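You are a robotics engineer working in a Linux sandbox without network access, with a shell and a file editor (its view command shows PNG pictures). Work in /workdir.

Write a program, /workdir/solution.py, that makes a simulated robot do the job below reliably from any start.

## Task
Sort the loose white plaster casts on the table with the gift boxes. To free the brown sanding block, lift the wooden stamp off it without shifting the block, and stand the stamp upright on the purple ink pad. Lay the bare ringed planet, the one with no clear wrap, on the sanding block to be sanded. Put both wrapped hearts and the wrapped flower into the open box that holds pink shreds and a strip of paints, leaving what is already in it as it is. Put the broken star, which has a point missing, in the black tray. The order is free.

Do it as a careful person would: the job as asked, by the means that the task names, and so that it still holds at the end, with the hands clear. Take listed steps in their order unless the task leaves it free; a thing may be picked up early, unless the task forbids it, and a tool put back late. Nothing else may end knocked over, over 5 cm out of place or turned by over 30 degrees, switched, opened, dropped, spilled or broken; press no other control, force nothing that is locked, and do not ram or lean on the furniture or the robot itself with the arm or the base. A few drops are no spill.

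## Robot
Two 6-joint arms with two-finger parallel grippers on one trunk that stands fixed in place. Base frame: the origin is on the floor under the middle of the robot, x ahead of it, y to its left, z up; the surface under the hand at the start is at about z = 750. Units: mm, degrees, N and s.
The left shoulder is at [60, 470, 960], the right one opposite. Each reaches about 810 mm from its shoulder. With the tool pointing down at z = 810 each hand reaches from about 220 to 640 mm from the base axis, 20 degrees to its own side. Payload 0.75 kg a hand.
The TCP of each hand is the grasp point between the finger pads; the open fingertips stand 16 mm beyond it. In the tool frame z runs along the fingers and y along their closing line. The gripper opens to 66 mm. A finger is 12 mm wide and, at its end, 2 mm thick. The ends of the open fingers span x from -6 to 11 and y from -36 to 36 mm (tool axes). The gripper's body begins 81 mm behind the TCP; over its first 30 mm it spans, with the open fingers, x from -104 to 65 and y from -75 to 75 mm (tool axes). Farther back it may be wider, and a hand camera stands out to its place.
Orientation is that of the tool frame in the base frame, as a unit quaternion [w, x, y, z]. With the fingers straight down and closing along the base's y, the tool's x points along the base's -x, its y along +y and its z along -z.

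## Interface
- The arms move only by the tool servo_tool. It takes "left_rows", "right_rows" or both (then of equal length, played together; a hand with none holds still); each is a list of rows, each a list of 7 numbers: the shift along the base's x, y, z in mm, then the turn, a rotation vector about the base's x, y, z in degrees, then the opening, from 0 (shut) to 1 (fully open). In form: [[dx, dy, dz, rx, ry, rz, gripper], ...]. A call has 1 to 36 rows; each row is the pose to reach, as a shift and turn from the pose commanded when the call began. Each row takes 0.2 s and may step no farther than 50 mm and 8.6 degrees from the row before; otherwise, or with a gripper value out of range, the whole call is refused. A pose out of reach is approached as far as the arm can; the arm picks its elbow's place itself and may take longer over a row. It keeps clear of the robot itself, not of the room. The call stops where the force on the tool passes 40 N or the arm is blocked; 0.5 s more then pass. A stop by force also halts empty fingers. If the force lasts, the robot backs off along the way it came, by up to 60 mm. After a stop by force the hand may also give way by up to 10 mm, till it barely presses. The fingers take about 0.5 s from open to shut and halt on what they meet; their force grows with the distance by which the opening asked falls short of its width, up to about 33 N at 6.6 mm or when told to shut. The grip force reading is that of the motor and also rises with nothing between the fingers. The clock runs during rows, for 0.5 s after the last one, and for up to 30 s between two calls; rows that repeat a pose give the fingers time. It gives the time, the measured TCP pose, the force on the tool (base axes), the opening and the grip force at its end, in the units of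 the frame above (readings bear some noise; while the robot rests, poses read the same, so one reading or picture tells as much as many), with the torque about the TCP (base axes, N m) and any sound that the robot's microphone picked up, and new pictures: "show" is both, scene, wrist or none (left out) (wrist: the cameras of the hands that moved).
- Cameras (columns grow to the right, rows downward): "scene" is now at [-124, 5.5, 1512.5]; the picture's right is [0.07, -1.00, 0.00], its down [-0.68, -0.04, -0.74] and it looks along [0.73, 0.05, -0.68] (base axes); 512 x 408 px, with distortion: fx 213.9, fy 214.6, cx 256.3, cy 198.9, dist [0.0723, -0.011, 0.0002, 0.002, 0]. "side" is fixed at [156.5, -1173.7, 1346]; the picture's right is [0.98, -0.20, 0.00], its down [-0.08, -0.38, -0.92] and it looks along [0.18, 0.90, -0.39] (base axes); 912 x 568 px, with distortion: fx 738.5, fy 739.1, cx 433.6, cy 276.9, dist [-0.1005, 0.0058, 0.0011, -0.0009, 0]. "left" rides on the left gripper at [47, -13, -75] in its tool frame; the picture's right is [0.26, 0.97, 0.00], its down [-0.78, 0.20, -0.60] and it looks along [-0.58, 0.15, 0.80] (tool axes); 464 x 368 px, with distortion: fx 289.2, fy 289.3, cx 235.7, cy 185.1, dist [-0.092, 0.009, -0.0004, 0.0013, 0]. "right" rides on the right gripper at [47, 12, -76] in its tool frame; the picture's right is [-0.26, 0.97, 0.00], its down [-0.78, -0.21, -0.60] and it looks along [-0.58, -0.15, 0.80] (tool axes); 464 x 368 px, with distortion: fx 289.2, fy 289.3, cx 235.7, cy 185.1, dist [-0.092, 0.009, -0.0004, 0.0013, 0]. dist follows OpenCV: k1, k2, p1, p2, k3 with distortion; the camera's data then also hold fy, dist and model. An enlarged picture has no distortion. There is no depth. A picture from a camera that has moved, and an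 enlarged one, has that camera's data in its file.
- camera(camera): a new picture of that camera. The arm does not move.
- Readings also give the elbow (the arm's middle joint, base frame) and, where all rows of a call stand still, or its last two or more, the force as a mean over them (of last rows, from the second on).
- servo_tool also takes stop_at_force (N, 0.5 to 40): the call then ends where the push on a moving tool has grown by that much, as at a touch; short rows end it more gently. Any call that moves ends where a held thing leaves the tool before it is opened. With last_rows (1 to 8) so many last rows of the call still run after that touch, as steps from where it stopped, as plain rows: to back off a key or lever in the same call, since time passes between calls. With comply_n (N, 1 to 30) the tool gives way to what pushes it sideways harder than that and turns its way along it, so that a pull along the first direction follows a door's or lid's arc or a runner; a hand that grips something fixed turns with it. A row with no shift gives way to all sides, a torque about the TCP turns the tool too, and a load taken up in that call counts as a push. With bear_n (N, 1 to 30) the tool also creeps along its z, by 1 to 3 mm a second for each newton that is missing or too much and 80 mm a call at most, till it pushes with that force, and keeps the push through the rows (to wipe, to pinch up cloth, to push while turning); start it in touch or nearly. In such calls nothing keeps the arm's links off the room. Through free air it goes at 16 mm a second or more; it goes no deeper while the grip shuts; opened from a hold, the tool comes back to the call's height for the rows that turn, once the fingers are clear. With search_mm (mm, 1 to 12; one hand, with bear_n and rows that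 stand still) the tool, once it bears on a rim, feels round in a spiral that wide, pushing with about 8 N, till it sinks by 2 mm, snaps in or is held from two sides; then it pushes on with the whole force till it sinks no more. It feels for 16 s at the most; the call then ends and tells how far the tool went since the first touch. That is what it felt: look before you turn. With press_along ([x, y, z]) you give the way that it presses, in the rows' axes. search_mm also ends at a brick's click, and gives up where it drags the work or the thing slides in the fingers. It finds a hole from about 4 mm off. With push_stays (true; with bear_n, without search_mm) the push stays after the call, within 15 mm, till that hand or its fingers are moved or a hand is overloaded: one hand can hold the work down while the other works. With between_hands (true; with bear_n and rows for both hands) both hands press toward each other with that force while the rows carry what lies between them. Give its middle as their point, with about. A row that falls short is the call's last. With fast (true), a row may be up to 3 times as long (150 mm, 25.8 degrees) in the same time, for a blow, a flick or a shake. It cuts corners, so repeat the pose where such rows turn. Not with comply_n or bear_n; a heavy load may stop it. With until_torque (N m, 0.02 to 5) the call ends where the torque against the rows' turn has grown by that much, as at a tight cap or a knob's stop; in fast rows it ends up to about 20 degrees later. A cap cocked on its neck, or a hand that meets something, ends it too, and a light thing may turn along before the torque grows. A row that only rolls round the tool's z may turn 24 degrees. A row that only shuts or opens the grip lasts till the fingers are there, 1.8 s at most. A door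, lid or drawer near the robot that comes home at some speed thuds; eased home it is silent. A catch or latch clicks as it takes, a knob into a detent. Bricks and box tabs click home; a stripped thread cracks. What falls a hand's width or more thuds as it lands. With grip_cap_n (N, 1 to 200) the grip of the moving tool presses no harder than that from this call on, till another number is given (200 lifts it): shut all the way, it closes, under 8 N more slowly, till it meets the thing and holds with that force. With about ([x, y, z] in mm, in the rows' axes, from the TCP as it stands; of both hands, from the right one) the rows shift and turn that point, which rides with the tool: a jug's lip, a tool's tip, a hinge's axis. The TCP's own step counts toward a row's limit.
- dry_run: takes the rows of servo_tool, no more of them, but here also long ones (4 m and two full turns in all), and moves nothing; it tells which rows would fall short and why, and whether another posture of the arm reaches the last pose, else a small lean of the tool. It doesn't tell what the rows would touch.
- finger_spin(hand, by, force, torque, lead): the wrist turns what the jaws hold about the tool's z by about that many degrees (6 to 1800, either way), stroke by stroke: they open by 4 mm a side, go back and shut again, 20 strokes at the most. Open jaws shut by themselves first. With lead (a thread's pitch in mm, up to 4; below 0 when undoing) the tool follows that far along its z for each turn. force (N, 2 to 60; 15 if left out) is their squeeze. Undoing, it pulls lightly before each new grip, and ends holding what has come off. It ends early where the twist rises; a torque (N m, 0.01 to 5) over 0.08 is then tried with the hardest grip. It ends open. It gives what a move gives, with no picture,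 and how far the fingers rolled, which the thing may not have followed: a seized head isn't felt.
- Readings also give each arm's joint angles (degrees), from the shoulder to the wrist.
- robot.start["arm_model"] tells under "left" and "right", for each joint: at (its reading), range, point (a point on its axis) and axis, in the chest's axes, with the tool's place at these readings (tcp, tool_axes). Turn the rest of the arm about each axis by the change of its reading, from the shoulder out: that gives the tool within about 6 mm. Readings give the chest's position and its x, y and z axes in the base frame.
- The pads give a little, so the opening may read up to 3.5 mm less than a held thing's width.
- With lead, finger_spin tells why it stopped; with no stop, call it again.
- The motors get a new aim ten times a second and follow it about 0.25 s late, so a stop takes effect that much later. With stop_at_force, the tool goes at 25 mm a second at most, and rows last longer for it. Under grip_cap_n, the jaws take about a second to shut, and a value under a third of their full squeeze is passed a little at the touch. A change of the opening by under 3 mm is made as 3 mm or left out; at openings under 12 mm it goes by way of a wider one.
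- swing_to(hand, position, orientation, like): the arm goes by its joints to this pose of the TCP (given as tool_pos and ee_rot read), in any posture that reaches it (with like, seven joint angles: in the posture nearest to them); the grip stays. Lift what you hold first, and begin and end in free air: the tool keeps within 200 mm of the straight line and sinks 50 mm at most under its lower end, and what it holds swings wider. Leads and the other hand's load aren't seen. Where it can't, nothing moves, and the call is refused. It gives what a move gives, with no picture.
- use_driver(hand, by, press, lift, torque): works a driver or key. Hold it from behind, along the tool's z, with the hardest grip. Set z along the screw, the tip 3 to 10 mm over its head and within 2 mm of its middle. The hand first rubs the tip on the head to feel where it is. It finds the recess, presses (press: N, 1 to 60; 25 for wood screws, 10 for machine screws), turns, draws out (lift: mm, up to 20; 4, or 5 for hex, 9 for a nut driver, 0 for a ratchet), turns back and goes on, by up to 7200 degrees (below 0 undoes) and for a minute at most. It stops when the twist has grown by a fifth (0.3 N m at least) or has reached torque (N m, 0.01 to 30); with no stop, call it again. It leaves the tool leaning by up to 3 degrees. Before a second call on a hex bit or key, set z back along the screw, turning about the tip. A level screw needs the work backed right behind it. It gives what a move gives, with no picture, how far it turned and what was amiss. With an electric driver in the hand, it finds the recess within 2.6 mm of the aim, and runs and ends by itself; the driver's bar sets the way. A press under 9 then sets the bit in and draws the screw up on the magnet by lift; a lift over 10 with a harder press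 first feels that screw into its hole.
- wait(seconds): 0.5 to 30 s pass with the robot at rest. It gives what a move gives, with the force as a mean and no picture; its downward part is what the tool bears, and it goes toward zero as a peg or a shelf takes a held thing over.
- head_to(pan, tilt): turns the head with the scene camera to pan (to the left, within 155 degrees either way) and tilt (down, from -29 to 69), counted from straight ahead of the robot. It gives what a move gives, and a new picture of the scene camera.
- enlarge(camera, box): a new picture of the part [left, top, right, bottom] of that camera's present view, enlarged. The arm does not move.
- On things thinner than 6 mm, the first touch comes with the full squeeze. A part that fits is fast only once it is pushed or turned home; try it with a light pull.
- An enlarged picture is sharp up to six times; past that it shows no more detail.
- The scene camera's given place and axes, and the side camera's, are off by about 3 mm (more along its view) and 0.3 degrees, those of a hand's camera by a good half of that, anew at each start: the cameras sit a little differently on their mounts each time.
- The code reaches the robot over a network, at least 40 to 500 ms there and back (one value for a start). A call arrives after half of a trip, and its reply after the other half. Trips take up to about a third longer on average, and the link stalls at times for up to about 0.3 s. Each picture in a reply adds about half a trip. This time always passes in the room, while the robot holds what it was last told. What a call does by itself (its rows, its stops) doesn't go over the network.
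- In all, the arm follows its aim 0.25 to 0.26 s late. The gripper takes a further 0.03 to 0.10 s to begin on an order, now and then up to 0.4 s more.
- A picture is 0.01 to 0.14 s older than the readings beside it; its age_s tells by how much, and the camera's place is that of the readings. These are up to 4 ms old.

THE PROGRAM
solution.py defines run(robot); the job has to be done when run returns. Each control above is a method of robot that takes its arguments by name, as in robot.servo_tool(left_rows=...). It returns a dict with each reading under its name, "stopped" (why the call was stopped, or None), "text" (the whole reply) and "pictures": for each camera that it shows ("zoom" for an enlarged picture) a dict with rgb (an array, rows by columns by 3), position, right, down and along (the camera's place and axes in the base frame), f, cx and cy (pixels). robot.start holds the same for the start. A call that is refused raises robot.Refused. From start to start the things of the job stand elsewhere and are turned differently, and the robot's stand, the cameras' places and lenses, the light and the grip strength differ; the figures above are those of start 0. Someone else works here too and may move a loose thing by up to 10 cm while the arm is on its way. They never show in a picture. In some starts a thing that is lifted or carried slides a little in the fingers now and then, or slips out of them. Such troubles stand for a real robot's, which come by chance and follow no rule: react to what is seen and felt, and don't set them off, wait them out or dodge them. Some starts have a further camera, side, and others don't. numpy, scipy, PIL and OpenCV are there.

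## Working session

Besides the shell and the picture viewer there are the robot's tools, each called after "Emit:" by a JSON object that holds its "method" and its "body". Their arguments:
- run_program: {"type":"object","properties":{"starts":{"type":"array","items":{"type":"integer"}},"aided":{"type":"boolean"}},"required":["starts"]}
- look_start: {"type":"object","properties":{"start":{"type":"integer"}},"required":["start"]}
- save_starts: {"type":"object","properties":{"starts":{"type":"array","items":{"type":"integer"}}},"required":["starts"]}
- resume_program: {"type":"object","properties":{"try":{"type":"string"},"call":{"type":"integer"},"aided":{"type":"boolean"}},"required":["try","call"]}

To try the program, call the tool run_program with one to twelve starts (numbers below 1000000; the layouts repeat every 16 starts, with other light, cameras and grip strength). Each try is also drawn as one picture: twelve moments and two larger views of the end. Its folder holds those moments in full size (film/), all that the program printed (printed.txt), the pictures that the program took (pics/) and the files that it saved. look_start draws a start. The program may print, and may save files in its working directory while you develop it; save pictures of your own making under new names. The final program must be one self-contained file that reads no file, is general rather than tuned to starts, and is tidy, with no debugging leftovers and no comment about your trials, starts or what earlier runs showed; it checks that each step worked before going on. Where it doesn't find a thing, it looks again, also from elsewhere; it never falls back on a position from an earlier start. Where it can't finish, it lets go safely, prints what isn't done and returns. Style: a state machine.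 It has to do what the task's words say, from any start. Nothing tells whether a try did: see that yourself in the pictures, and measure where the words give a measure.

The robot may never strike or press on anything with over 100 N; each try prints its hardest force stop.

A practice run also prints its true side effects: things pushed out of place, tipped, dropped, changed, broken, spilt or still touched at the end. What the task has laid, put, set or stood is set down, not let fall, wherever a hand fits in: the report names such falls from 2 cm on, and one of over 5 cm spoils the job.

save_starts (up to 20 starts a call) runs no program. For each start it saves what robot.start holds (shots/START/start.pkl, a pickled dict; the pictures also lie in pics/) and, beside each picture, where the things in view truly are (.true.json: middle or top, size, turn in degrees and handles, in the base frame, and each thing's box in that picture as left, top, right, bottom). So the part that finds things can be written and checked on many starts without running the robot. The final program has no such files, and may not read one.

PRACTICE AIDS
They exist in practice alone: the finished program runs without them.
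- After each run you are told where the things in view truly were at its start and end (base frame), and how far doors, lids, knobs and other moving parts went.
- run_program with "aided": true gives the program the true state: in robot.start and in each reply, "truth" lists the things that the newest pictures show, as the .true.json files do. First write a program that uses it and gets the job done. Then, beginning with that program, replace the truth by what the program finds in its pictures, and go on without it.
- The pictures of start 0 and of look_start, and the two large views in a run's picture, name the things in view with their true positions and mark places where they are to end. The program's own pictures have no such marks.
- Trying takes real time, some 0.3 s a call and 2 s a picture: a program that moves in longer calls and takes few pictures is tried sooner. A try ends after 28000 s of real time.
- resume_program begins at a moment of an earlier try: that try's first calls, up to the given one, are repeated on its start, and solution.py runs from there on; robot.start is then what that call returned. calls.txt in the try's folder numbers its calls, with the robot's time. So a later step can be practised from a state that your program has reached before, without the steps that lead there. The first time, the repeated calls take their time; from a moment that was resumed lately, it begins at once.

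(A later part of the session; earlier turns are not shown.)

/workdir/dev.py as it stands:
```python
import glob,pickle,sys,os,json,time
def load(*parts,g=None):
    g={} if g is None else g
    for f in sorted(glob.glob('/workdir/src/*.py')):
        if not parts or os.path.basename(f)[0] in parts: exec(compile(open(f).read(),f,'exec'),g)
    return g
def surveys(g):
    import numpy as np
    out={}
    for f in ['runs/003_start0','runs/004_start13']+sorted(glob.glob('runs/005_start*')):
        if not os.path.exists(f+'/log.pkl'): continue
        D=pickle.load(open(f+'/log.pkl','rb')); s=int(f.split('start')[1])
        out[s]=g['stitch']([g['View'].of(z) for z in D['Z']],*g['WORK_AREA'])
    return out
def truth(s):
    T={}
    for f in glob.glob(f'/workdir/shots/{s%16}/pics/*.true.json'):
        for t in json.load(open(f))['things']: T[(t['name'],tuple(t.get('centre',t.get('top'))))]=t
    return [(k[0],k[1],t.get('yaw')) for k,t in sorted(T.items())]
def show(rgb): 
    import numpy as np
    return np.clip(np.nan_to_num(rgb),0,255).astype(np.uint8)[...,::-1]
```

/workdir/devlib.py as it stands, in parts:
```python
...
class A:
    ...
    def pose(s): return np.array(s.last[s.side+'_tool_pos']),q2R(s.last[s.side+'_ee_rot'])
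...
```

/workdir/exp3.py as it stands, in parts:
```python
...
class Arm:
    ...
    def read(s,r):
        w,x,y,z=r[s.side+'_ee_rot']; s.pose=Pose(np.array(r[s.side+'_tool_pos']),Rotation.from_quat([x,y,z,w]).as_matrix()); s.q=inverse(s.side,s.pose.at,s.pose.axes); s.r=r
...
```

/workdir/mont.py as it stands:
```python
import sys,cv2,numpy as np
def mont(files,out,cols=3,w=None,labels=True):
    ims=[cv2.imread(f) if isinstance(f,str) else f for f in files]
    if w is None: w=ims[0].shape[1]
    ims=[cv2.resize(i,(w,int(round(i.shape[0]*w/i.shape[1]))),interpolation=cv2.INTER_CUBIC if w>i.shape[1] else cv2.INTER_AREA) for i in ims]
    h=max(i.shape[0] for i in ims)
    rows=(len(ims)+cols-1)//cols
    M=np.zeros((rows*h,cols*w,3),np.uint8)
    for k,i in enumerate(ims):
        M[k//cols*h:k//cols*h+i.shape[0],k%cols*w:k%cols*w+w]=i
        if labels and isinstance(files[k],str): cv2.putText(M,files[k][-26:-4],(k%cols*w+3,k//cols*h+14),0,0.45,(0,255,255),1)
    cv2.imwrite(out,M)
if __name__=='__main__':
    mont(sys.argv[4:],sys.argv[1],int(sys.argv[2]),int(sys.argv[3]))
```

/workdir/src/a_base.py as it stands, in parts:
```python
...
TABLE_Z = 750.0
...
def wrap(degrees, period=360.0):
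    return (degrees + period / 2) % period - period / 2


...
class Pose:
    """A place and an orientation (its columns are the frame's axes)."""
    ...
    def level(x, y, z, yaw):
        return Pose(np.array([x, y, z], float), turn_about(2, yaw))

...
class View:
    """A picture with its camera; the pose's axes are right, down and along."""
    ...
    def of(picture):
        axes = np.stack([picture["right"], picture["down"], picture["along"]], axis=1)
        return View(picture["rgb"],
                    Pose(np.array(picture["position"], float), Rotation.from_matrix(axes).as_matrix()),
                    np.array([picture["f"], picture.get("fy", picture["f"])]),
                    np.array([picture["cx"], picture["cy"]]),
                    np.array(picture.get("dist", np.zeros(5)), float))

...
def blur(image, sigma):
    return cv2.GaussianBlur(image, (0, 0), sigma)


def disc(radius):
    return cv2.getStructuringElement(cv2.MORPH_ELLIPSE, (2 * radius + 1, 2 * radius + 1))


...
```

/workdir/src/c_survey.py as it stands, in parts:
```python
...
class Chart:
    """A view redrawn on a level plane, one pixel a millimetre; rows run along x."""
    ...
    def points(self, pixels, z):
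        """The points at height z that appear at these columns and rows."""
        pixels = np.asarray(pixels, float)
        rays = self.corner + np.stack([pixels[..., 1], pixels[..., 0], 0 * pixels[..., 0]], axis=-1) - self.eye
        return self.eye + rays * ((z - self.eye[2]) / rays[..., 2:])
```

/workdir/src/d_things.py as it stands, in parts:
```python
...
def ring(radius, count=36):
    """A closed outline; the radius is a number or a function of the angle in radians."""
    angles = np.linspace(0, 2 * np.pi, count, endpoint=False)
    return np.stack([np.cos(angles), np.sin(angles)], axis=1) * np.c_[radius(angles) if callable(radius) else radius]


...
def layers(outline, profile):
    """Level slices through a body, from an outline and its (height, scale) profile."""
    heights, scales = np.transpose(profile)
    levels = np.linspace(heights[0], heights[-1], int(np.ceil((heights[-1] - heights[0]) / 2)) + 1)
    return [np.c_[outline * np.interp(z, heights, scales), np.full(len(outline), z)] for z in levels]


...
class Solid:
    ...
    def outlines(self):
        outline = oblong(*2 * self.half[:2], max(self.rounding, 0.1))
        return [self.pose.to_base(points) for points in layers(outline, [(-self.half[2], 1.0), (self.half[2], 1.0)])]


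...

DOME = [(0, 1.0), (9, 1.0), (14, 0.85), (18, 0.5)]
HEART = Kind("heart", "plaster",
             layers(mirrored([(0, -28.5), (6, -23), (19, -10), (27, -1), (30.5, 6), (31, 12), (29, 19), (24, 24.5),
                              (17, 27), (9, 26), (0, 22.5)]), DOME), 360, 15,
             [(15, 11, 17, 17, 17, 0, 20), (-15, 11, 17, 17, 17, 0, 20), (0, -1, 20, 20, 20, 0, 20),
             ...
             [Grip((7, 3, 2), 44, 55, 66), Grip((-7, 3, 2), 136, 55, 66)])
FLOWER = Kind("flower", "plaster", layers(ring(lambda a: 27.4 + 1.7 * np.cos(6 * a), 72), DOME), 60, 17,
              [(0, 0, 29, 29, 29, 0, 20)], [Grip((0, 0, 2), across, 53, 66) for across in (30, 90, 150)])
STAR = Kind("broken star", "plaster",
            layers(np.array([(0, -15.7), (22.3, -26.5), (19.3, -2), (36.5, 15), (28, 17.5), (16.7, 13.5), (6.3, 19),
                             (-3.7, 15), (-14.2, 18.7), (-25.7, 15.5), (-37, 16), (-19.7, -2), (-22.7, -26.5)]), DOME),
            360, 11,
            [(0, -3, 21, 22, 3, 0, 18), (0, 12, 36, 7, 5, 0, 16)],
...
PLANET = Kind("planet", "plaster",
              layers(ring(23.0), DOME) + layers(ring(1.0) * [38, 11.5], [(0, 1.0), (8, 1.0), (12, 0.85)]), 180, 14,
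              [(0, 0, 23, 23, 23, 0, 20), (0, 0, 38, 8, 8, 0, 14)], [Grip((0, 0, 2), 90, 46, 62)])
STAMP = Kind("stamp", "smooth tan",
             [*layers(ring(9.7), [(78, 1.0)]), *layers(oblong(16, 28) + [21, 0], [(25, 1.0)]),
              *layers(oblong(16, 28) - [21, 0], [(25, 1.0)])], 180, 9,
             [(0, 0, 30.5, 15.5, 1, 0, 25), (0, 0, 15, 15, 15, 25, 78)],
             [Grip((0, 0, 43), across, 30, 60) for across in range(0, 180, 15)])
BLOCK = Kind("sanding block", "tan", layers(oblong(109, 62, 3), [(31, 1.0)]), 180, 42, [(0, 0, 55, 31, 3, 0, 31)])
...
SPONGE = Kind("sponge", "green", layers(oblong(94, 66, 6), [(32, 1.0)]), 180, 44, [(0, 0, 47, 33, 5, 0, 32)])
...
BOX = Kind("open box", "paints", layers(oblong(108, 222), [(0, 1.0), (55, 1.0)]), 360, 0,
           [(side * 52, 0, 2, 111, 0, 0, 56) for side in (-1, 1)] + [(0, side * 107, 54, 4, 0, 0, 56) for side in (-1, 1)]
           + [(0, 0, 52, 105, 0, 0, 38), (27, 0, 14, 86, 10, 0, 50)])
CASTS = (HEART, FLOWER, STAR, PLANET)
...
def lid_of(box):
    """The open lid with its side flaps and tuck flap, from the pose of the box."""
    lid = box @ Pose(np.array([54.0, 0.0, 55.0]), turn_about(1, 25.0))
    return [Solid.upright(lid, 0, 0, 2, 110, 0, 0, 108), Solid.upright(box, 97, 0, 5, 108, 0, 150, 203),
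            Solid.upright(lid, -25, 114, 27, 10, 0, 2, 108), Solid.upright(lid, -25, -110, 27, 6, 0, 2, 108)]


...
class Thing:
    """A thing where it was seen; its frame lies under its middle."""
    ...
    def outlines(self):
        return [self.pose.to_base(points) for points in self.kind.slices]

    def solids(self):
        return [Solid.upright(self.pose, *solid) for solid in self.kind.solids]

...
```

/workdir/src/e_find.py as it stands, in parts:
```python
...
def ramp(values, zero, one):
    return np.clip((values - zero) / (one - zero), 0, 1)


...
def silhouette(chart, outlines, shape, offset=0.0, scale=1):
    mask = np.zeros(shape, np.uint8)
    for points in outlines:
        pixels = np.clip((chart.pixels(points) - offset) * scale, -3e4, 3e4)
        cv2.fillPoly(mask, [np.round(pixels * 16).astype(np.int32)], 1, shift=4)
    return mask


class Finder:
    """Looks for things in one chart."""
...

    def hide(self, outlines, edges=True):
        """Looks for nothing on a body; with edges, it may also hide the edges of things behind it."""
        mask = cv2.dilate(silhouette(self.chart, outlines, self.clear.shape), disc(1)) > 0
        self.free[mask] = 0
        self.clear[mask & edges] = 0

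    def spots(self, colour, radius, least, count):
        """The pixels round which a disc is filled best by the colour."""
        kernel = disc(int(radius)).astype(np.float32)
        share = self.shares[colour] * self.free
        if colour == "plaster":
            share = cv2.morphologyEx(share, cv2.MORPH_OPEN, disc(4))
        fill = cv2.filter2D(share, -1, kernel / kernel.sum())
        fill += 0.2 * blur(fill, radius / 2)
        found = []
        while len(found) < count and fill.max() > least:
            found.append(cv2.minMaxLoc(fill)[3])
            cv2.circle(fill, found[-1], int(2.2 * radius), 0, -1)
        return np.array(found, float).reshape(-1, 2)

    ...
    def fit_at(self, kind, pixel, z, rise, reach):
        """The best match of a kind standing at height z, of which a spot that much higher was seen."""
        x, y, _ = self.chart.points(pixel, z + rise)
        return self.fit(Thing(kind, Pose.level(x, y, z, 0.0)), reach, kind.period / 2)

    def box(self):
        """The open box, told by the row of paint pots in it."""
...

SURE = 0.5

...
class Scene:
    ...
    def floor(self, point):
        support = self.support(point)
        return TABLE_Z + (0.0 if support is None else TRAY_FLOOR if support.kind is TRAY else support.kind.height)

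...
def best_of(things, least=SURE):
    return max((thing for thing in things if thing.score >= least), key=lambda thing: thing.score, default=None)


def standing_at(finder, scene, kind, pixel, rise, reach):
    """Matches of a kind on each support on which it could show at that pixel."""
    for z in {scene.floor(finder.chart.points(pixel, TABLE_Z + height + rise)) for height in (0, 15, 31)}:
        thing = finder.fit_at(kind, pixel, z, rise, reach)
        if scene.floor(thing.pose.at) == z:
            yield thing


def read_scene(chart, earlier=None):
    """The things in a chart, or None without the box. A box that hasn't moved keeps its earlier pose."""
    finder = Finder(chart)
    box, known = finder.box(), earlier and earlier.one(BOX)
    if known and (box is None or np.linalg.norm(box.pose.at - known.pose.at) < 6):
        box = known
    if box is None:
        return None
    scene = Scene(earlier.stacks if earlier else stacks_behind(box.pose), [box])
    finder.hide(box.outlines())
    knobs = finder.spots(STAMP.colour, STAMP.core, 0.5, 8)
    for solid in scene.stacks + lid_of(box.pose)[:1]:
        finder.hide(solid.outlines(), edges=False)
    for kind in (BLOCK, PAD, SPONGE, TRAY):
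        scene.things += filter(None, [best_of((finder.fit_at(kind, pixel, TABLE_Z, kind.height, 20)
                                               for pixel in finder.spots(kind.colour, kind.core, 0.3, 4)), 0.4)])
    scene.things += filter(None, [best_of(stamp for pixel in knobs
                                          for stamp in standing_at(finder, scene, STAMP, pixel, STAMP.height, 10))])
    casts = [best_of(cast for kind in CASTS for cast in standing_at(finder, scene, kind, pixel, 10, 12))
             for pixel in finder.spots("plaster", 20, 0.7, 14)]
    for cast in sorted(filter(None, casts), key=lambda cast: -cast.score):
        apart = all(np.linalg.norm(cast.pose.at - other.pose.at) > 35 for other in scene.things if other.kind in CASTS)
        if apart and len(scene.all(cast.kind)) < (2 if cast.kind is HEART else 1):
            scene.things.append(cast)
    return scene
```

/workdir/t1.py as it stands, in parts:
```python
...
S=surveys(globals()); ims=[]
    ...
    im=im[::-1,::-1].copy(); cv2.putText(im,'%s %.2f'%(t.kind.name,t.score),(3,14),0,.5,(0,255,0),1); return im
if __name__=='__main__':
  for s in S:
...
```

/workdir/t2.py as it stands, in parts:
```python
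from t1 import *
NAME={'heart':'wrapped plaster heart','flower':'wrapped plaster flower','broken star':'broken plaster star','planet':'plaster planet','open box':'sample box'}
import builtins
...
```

View /workdir/v/a.png

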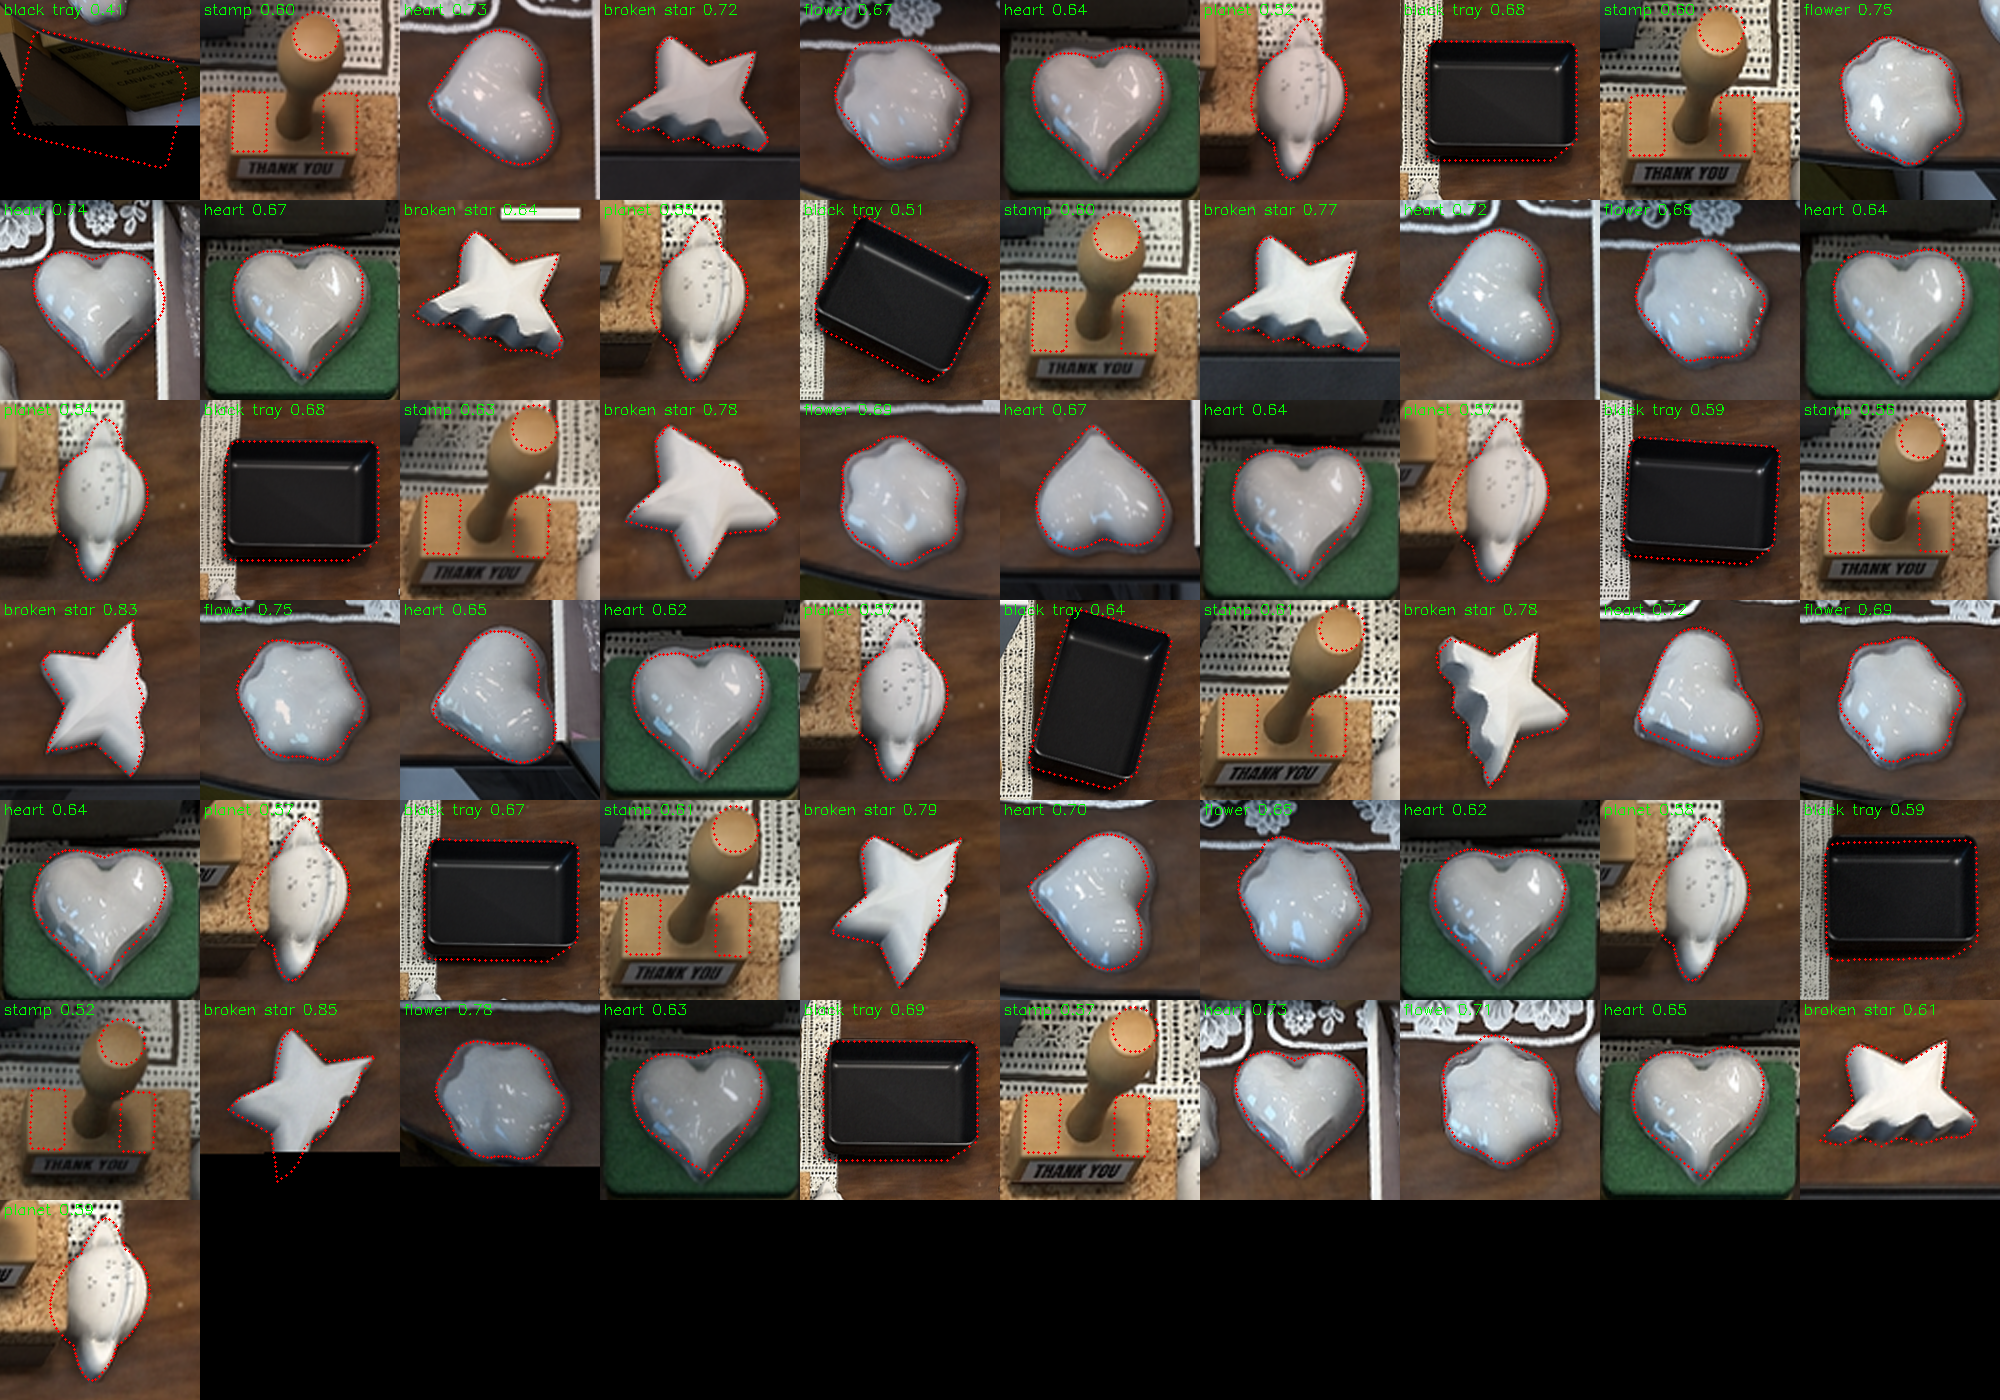

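```bash
cd /workdir; cat > t3.py <<'E'
from t1 import *
import m1
V=m1.V
NAME={'heart':'wrapped plaster heart','flower':'wrapped plaster flower','broken star':'broken plaster star','planet':'plaster planet'}
def logs_of(chart):
    logs = np.log(blur(chart.rgb, 0.6) + 2)
    warm, yellow = logs[..., 0] - logs[..., 1], logs[..., 1] - logs[..., 2]
    wood = chart.seen & (np.abs(warm - 0.38) < 0.14) & (np.abs(yellow - 0.25) < 0.25) & (logs[..., 0] > 3.6)
    if wood.sum() > 500: logs += (WOOD - np.median(logs[wood], axis=0)).astype(np.float32)
    return np.moveaxis(logs,-1,0)
CASES=[]
for s in S:
    c=Chart.of(S[s],*WORK_AREA,760); sc=read_scene(c); T=truth(s); F=Finder(c); F.hide(sc.one(BOX).outlines()); F.hide(sc.one(BLOCK).solids()[0].outlines()); L=logs_of(c)
    t={n:np.array(p) for n,p,y in T}; off=np.mean([sc.one(k).pose.at-t[k.name] for k in (PAD,BLOCK,STAMP)],0)*[1,1,0]
    for k in CASTS:
        for n,p,y in T:
            if n==NAME[k.name]:
                if s==22 and k in(HEART,STAR) and p[2]<780: continue
                th=Thing(k,Pose.level(p[0]+off[0],p[1]+off[1],782 if p[2]>780 else 750,y)); CASES.append(('head',F,L,th))
                if s==13:
                    for i in {STAR:[0,1,2],PLANET:[5,6,7,8],FLOWER:[10,11,12,16,17,18],HEART:[13,14,15,20,21] if p[2]<780 else [23]}[k]:
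                        v=V[i]; v=View(v.rgb,Pose(v.pose.at,v.pose.axes),v.focal,v.centre,v.dist); cc=Chart.of(v,th.pose.at[:2]-110,th.pose.at[:2]+110,th.pose.at[2]+10); CASES.append(('w%d'%i,Finder(cc),logs_of(cc),th))
OUT={k:k.slices[0][:,:2] for k in CASTS}
def kind(k,prof):
    sl=layers(OUT[k],prof)
    if k is PLANET: sl+=layers(ring(1.0)*[38,11.5],[prof[0],(8,1.0),(12,.85)])
    return replace(k,slices=sl)
FE={'old':lambda r,g,b: ramp(b,3.85,4.95)*ramp(r-b,.55,.3),
 'neut':lambda r,g,b: ramp(b,3.6,4.6)*ramp(r-b,.5,.15)*ramp(g-r,.45,.25),
 'mix':lambda r,g,b: ramp(b,3.7,5.3)**.7*ramp(r-b,.6,.15)*ramp(g-r,.5,.25),
 'hi':lambda r,g,b: ramp(b,4.0,5.4)*ramp(r-b,.6,.3)}
if __name__=='__main__':
  for fn,fe in FE.items():
    for pn,prof in dict(a=DOME,b=[(4,1),(11,1),(15,.86),(18,.6)],c=[(0,1),(12,1),(16,.86),(19,.6)],d=[(7,.98),(12,.97),(16,.85),(19,.6)]).items():
        o=[]
        for k in CASTS:
            kk=kind(k,prof); A=[];B=[];sc=[];dy=[];w=[]
            for tag,F,L,th in CASES:
                if th.kind is not k: continue
                F.shares['plaster']=(fe(*L)*F.chart.seen).astype(np.float32)
                f=F.fit(Thing(kk,th.pose),10,16); d=(f.pose.at-th.pose.at)[:2]; R=th.pose.axes[:2,:2]; e=(th.pose.at-F.chart.eye); e=e[:2]/-e[2]
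                A.append(np.c_[R,e]); B.append(d); sc.append(f.score); dy.append(wrap(f.pose.yaw-th.pose.yaw)); w.append(tag=='head')
            A=np.concatenate(A);B=np.concatenate(B); w=np.array(w); sc=np.array(sc)
            if k in (FLOWER,PLANET): x=np.r_[0,0,np.linalg.lstsq(A[:,2:],B,rcond=None)[0]]
            else: x=np.linalg.lstsq(A,B,rcond=None)[0]
            o.append('%s%s r%.1f y%.1f s%.2f/%.2f w%.2f'%(k.name[-4:],x,np.std(B-A@x),np.sqrt(np.mean(np.square(dy))),sc[w].mean(),sc[w].min(),sc[~w].min()))
        print(fn,pn,*o)
E
python3 t3.py
```

```text
right [ 0.4 -1.8  2.4 -0.8  3.3 -4.6 23.1 12.5 -3.4] 4.435963921713665
left [ 0.8  0.7  0.5  0.1 -0.8  0.2  0.2 -1.9  4.4] 2.4664610650483523
old a eart[1.  3.4 3.5] r2.1 y2.5 s0.67/0.62 w0.50 ower[0.  0.  3.3] r2.8 y3.9 s0.71/0.66 w0.53 star[2.4 3.9 1. ] r1.2 y0.8 s0.74/0.61 w0.62 anet[0.  0.  4.8] r1.4 y4.9 s0.66/0.57 w0.62
old b eart[1.  3.3 1.5] r2.3 y2.4 s0.65/0.58 w0.55 ower[0.  0.  1.6] r2.7 y2.0 s0.71/0.66 w0.54 star[ 2.5  3.8 -0.8] r1.1 y0.6 s0.80/0.72 w0.69 anet[0. 0. 3.] r1.4 y4.6 s0.65/0.60 w0.63
old c eart[1.  3.5 1.2] r1.9 y3.6 s0.70/0.64 w0.44 ower[0.  0.  0.7] r2.8 y2.5 s0.74/0.71 w0.53 star[ 2.5  4.1 -0.4] r1.5 y0.7 s0.67/0.55 w0.49 anet[0.  0.  3.2] r1.5 y4.5 s0.59/0.55 w0.45
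old d eart[0.7 3.5 0.9] r2.4 y2.1 s0.62/0.59 w0.48 ower[0.  0.  0.9] r2.7 y2.1 s0.64/0.59 w0.53 star[ 2.3  4.1 -1.7] r1.2 y0.8 s0.70/0.62 w0.75 anet[0.  0.  2.5] r1.4 y4.8 s0.68/0.65 w0.67
neut a eart[0.8 3.1 3.7] r2.3 y1.9 s0.61/0.55 w0.45 ower[0. 0. 3.] r3.0 y3.6 s0.63/0.50 w0.37 star[2.4 3.9 1.1] r1.1 y0.4 s0.80/0.73 w0.63 anet[0.  0.  4.7] r1.3 y5.2 s0.66/0.61 w0.66
neut b eart[1.1 3.  1.9] r2.2 y1.6 s0.55/0.48 w0.48 ower[0.  0.  1.2] r2.7 y2.0 s0.58/0.47 w0.48 star[ 2.5  3.7 -1.1] r1.0 y0.5 s0.81/0.68 w0.71 anet[0.  0.  3.1] r1.3 y5.0 s0.63/0.61 w0.66
neut c eart[1.1 3.3 1.4] r1.9 y2.3 s0.69/0.63 w0.51 ower[0.  0.  0.7] r2.9 y2.5 s0.71/0.61 w0.55 star[ 2.6  4.  -0.4] r1.3 y0.7 s0.73/0.63 w0.52 anet[0.  0.  2.8] r1.3 y4.4 s0.62/0.58 w0.55
neut d eart[1.2 3.4 1.3] r3.0 y2.5 s0.48/0.44 w0.43 ower[ 0.   0.  -0.8] r2.7 y2.9 s0.45/0.38 w0.35 star[ 2.9  3.4 -2.7] r1.2 y0.9 s0.64/0.51 w0.65 anet[0.  0.  1.6] r1.5 y5.4 s0.62/0.60 w0.66
mix a eart[0.6 3.6 2.8] r2.4 y4.1 s0.57/0.53 w0.48 ower[0.  0.  3.1] r3.0 y4.0 s0.59/0.53 w0.41 star[2.4 3.8 0.8] r1.1 y0.5 s0.76/0.66 w0.59 anet[0.  0.  4.4] r1.2 y5.1 s0.66/0.61 w0.62
mix b eart[0.9 2.8 1.4] r2.5 y3.5 s0.54/0.47 w0.56 ower[0.  0.  1.7] r2.9 y2.7 s0.58/0.54 w0.45 star[ 2.4  3.7 -1.3] r1.0 y0.6 s0.78/0.69 w0.67 anet[0.  0.  2.7] r1.3 y5.2 s0.64/0.61 w0.63
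mix c eart[0.9 3.5 1. ] r1.9 y3.6 s0.62/0.58 w0.46 ower[0.  0.  0.7] r2.9 y2.7 s0.66/0.59 w0.46 star[ 2.5  4.1 -0.7] r1.4 y0.7 s0.69/0.58 w0.49 anet[0.  0.  2.6] r1.4 y3.6 s0.61/0.55 w0.48
mix d eart[0.2 3.4 0.6] r2.9 y3.0 s0.50/0.46 w0.55 ower[0.  0.  0.9] r3.0 y2.6 s0.53/0.49 w0.41 star[ 2.3  4.3 -1.7] r1.2 y0.9 s0.67/0.61 w0.72 anet[0.  0.  1.8] r1.4 y5.1 s0.66/0.64 w0.63
hi a eart[1.1 3.4 3.3] r2.1 y3.2 s0.58/0.51 w0.42 ower[0.  0.  3.1] r2.8 y4.2 s0.63/0.58 w0.46 star[2.6 4.  1.1] r1.4 y0.7 s0.66/0.53 w0.56 anet[0.  0.  4.7] r1.6 y4.9 s0.59/0.51 w0.50
hi b eart[1.  3.4 1.6] r2.2 y2.7 s0.57/0.51 w0.47 ower[0.  0.  1.5] r2.8 y2.5 s0.63/0.58 w0.45 star[ 2.5  3.8 -1.1] r1.1 y0.7 s0.72/0.60 w0.62 anet[0.  0.  2.8] r1.3 y4.6 s0.61/0.52 w0.50
hi c eart[1.2 3.4 1. ] r2.2 y3.6 s0.59/0.49 w0.38 ower[0.  0.  0.7] r2.9 y2.9 s0.63/0.61 w0.43 star[ 2.2  4.3 -1.3] r1.3 y0.7 s0.58/0.47 w0.46 anet[0.  0.  3.1] r1.8 y5.2 s0.54/0.50 w0.38
hi d eart[0.4 3.8 0.6] r2.5 y2.5 s0.57/0.52 w0.49 ower[0.  0.  0.4] r2.7 y3.4 s0.59/0.51 w0.46 star[ 2.4  4.1 -1.7] r1.1 y0.9 s0.68/0.62 w0.67 anet[0.  0.  2.1] r1.4 y3.7 s0.67/0.62 w0.59
```

```bash
cd /workdir; python3 - <<'E'
p='src/d_things.py'; s=open(p).read()
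s=s.replace('DOME = [(0, 1.0), (9, 1.0), (14, 0.85), (18, 0.5)]','WRAPPED = [(1, 1.0), (12, 1.0), (16, 0.86), (19, 0.6)]')
s=s.replace('(0, 22.5)]), DOME), 360, 15,','(0, 22.5)]), WRAPPED), 360, 20,').replace('72), DOME), 60, 17,','72), WRAPPED), 60, 20,')
s=s.replace('''(-22.7, -26.5)]), DOME),
            360, 11,''','''(-22.7, -26.5)]),
                   [(2, 1.0), (10, 1.0), (15, 0.84), (18, 0.6)]), 360, 20,''')
s=s.replace('''              layers(ring(23.0), DOME) + layers(ring(1.0) * [38, 11.5], [(0, 1.0), (8, 1.0), (12, 0.85)]), 180, 14,''','''              layers(ring(22.7), [(7, 1.0), (13, 1.0), (17, 0.85), (20, 0.6)])
              + layers(ring(1.0) * [38, 11.5], [(7, 1.0), (11, 1.0), (14, 0.85)]), 180, 20,''')
open(p,'w').write(s)
p='src/e_find.py'; s=open(p).read()
s=s.replace('''def standing_at(finder, scene, kind, pixel, rise, reach):
    """Matches of a kind on each support on which it could show at that pixel."""
    for z in {scene.floor(finder.chart.points(pixel, TABLE_Z + height + rise)) for height in (0, 15, 31)}:
        thing''','''def standing_at(finder, scene, kind, pixel, rise, reach):
    """Matches of a kind on each support on which it could show at that pixel."""
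    for z in {scene.floor(finder.chart.points(pixel, TABLE_Z + height + rise)) for height in (0, 15, 31)}:
        finder.hide([thing for thing in scene.things if thing.kind is BOX or thing.kind in (BLOCK, SPONGE) and z == TABLE_Z])
        thing''')
a=s.index('    def hide('); b=s.index('    def spots(')
s=s[:a]+'''    def mask(self, solids):
        outlines = [outline for solid in solids for outline in solid.outlines()]
        return cv2.dilate(silhouette(self.chart, outlines, self.clear.shape), disc(1)) > 0

    def skip(self, solids):
        """From now on, looks for nothing on these bodies."""
        self.free[self.mask(solids)] = 0

    def hide(self, things):
        """Takes these things, and no others, to hide the edges of what is looked for."""
        self.clear = np.float32(self.chart.seen & ~self.mask(solid for thing in things for solid in thing.solids()))

'''+s[b:]
s=s.replace('''    finder.hide(box.outlines())
''','''    finder.skip(box.solids())
''').replace('''    for solid in scene.stacks + lid_of(box.pose)[:1]:
        finder.hide(solid.outlines(), edges=False)
''','''    finder.skip(scene.stacks + lid_of(box.pose)[:1])
''').replace("SURE = 0.5","SURE = 0.55").replace("STAMP.height, 10))])","STAMP.height, 10)), 0.4)])").replace("best_of(stamp for pixel in knobs","best_of((stamp for pixel in knobs").replace("   for stamp in standing_at","    for stamp in standing_at")
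s=s.replace('''    casts = [best_of(cast for kind in CASTS for cast in standing_at(finder, scene, kind, pixel, 10, 12))''','''    casts = [best_of(standing_at(finder, scene, CASTS, pixel, 10, 12))''').replace("standing_at(finder, scene, STAMP,","standing_at(finder, scene, [STAMP],")
s=s.replace('''def standing_at(finder, scene, kind, pixel, rise, reach):
    """Matches of a kind on each support on which it could show at that pixel."""''','''def standing_at(finder, scene, kinds, pixel, rise, reach):
    """Matches of the kinds on each support on which they could show at that pixel."""''').replace('''        thing = finder.fit_at(kind, pixel, z, rise, reach)
        if scene.floor(thing.pose.at) == z:
            yield thing
''','''        matches = (finder.fit_at(kind, pixel, z, rise, reach) for kind in kinds)
        yield from (thing for thing in matches if scene.floor(thing.pose.at) == z)
''')
open(p,'w').write(s)
E
python3 t2.py
```

```text
0 2.3s  tray [-248.3  845.8] 12 0.41 stamp [-2.5  1. ] -1 0.60  star [-6.1  5.5] 0 0.78 heart [ 1.9 -2.5] -1 0.75 lower [4.4 0.5] -5 0.70 heart [3.2 0.7] 4 0.68 lanet [-1.1  1. ] -3 0.62
     ['st0.60 st0.44', 'lo0.70 he0.54', 'he0.68 lo0.42', 'he0.46  s0.42', 'he0.75 lo0.47', 'la0.62 he0.54', 'he0.39  s0.35', 'la0.37  s0.37', ' s0.78 la0.40', 'la0.31 he0.31', ' s0.32 he0.26', 'la0.38 he0.30', 'la0.31 he0.31', ' s0.38 he0.35', 'he0.39 la0.31']
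13 1.9s  tray [-1.2  5. ] -1 0.68 stamp [-0.4  2.5] 0 0.60 lower [ 0.8 -1.9] 1 0.80 heart [ 2.8 -0.4] -1 0.73  star [-3.7  8.6] -1 0.73 heart [4.8 1.5] 4 0.69 lanet [0.8 3.1] -4 0.65
     ['st0.60 st0.58', 'lo0.80 he0.51', 'he0.69 la0.42', 'he0.55 lo0.45', 'he0.73 lo0.50', 'la0.65 he0.51', ' s0.73 la0.43', 'la0.30 he0.30', 'he0.45  s0.40', 'he0.41 la0.37', ' s0.45 la0.43']
16 2.5s  tray [-0.2 -0.2] -2 0.51 stamp [-1.6  0.8] -2 0.60  star [-4.8  3.1] 0 0.83 heart [ 1.2 -2.9] 0 0.73 lower [ 3.2 -0.9] -7 0.72 heart [4.  1.2] 4 0.66 lanet [-0.8 -0.5] -6 0.64
     ['st0.60 st0.17', 'lo0.72 he0.53', 'he0.66 lo0.40', 'he0.73 lo0.46', 'la0.42 he0.36', 'la0.64 he0.51', ' s0.83 la0.36', ' s0.31 la0.28', ' s0.35 la0.30', 'la0.41 he0.41', ' s0.31 he0.28', 'la0.52  s0.39', ' s0.37 he0.35', 'la0.31 he0.31', 'lo0.48 la0.44']
17 2.5s  tray [-0.3 -1.4] -1 0.68 stamp [-1.4 -1.2] -2 0.63  star [ 3.3 -3.8] 0 0.78 lower [2.3 0.7] 2 0.74 heart [-0.2 -0.3] 4 0.70 lanet [ 0.3 -1.4] -2 0.68 heart [ 5.5 -0.2] 4 0.65
     ['st0.63 st0.62', 'he0.30  s0.29', 'lo0.74 he0.56', 'he0.65 lo0.41', 'he0.70 lo0.46', ' s0.78 la0.46', 'la0.68 he0.53', 'la0.31 he0.31', 'he0.33  s0.30', 'la0.41 lo0.38', 'he0.35 la0.34', 'lo0.41 la0.38', 'he0.33 la0.30', ' s0.38 he0.37', 'he0.41  s0.37']
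18 2.5s  tray [1.4 1.1] -2 0.59 stamp [ 0.3 -0.7] 1 0.56  star [ 0.9 -3.7] 0 0.82 heart [-0.6 -1.7] 3 0.75 lower [-0.2 -0.2] 1 0.74 lanet [ 1.9 -0.2] -1 0.66 heart [4.3 0.5] 5 0.65
     ['st0.56 st0.32', 'lo0.74 he0.52', 'he0.65 lo0.39', 'he0.75 la0.49', 'la0.38 he0.38', ' s0.82 la0.47', 'la0.66 he0.53', 'he0.36 lo0.32', 'he0.53 lo0.39', 'la0.33 he0.31', 'he0.38  s0.35', 'la0.43 he0.38', 'la0.33  s0.28', 'la0.30 he0.28', 'lo0.53 he0.49']
19 2.2s  tray [ 5.5 -3.6] 0 0.64 stamp [ 2.6 -2. ] -1 0.61  star [3.2 1.3] 1 0.87 heart [ 2.2 -4.2] -3 0.77 lanet [ 4.7 -3.2] -1 0.72 lower [-0.8 -0.7] 1 0.71 heart [ 6.7 -0.7] 4 0.67
     ['st0.61 st0.28', 'he0.35  s0.30', 'lo0.71 he0.51', 'he0.67 lo0.42', 'he0.77 lo0.46', 'la0.72 he0.52', ' s0.87 la0.43', 'he0.33 la0.30', 'he0.30  s0.30', 'he0.39 lo0.34', 'he0.47 la0.40', 'la0.36 he0.33']
20 2.4s  tray [-2.3 -1.6] -2 0.67 stamp [-1.3 -1.3] -1 0.61  star [-4.4 -4.1] 0 0.79 heart [ 1.6 -2.1] 0 0.74 lanet [-0.3 -2.1] -1 0.70 lower [ 2.6 -0.1] 0 0.68 heart [ 4.7 -0.6] 4 0.64
     ['st0.61 st0.60', 'he0.36  s0.30', 'lo0.68 he0.57', 'he0.64 lo0.40', 'he0.74 lo0.45', ' s0.79 la0.49', 'la0.70 he0.53', 'he0.30  s0.29', 'he0.31  s0.31', 'he0.33 la0.32', 'lo0.38 la0.37', 'lo0.35 he0.35', 'la0.41 he0.34', 'he0.43 la0.31']
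22 2.4s  tray [-7.7  2.4] 0 0.59 stamp [-0.9  1.2] -2 0.52  star [-3.9  0.4] 1 0.85 lower [ 2.1 -1.1] -2 0.79 lanet [0.7 1.4] -4 0.66 heart [5.2 0.8] 7 0.64
     ['st0.52 st0.27', 'lo0.79 he0.58', 'la0.39 he0.39', 'he0.64 lo0.42', 'la0.43  s0.40', ' s0.85 la0.48', 'la0.66 he0.55', 'lo0.31 he0.31', 'he0.46 lo0.39', 'he0.33  s0.33', 'he0.32 lo0.27', 'he0.37  s0.29', 'lo0.28 he0.27', 'he0.27 la0.21', 'la0.35  s0.33']
23 1.8s  tray [-1.2  4.2] -1 0.69 stamp [-0.2  2.7] -2 0.57 lower [ 1.6 -3.8] -4 0.73 heart [ 3.1 -2.8] -3 0.72 lanet [1.6 2.2] -1 0.70 heart [5.  1.4] 5 0.69  star [-2.4  6.2] 0 0.66
     ['st0.57 st0.57', 'he0.38 la0.34', 'lo0.73 he0.53', 'he0.69 lo0.40', 'he0.72 lo0.49', 'la0.70 he0.52', ' s0.66 la0.43', 'he0.33 la0.30', 'he0.30  s0.30']
```

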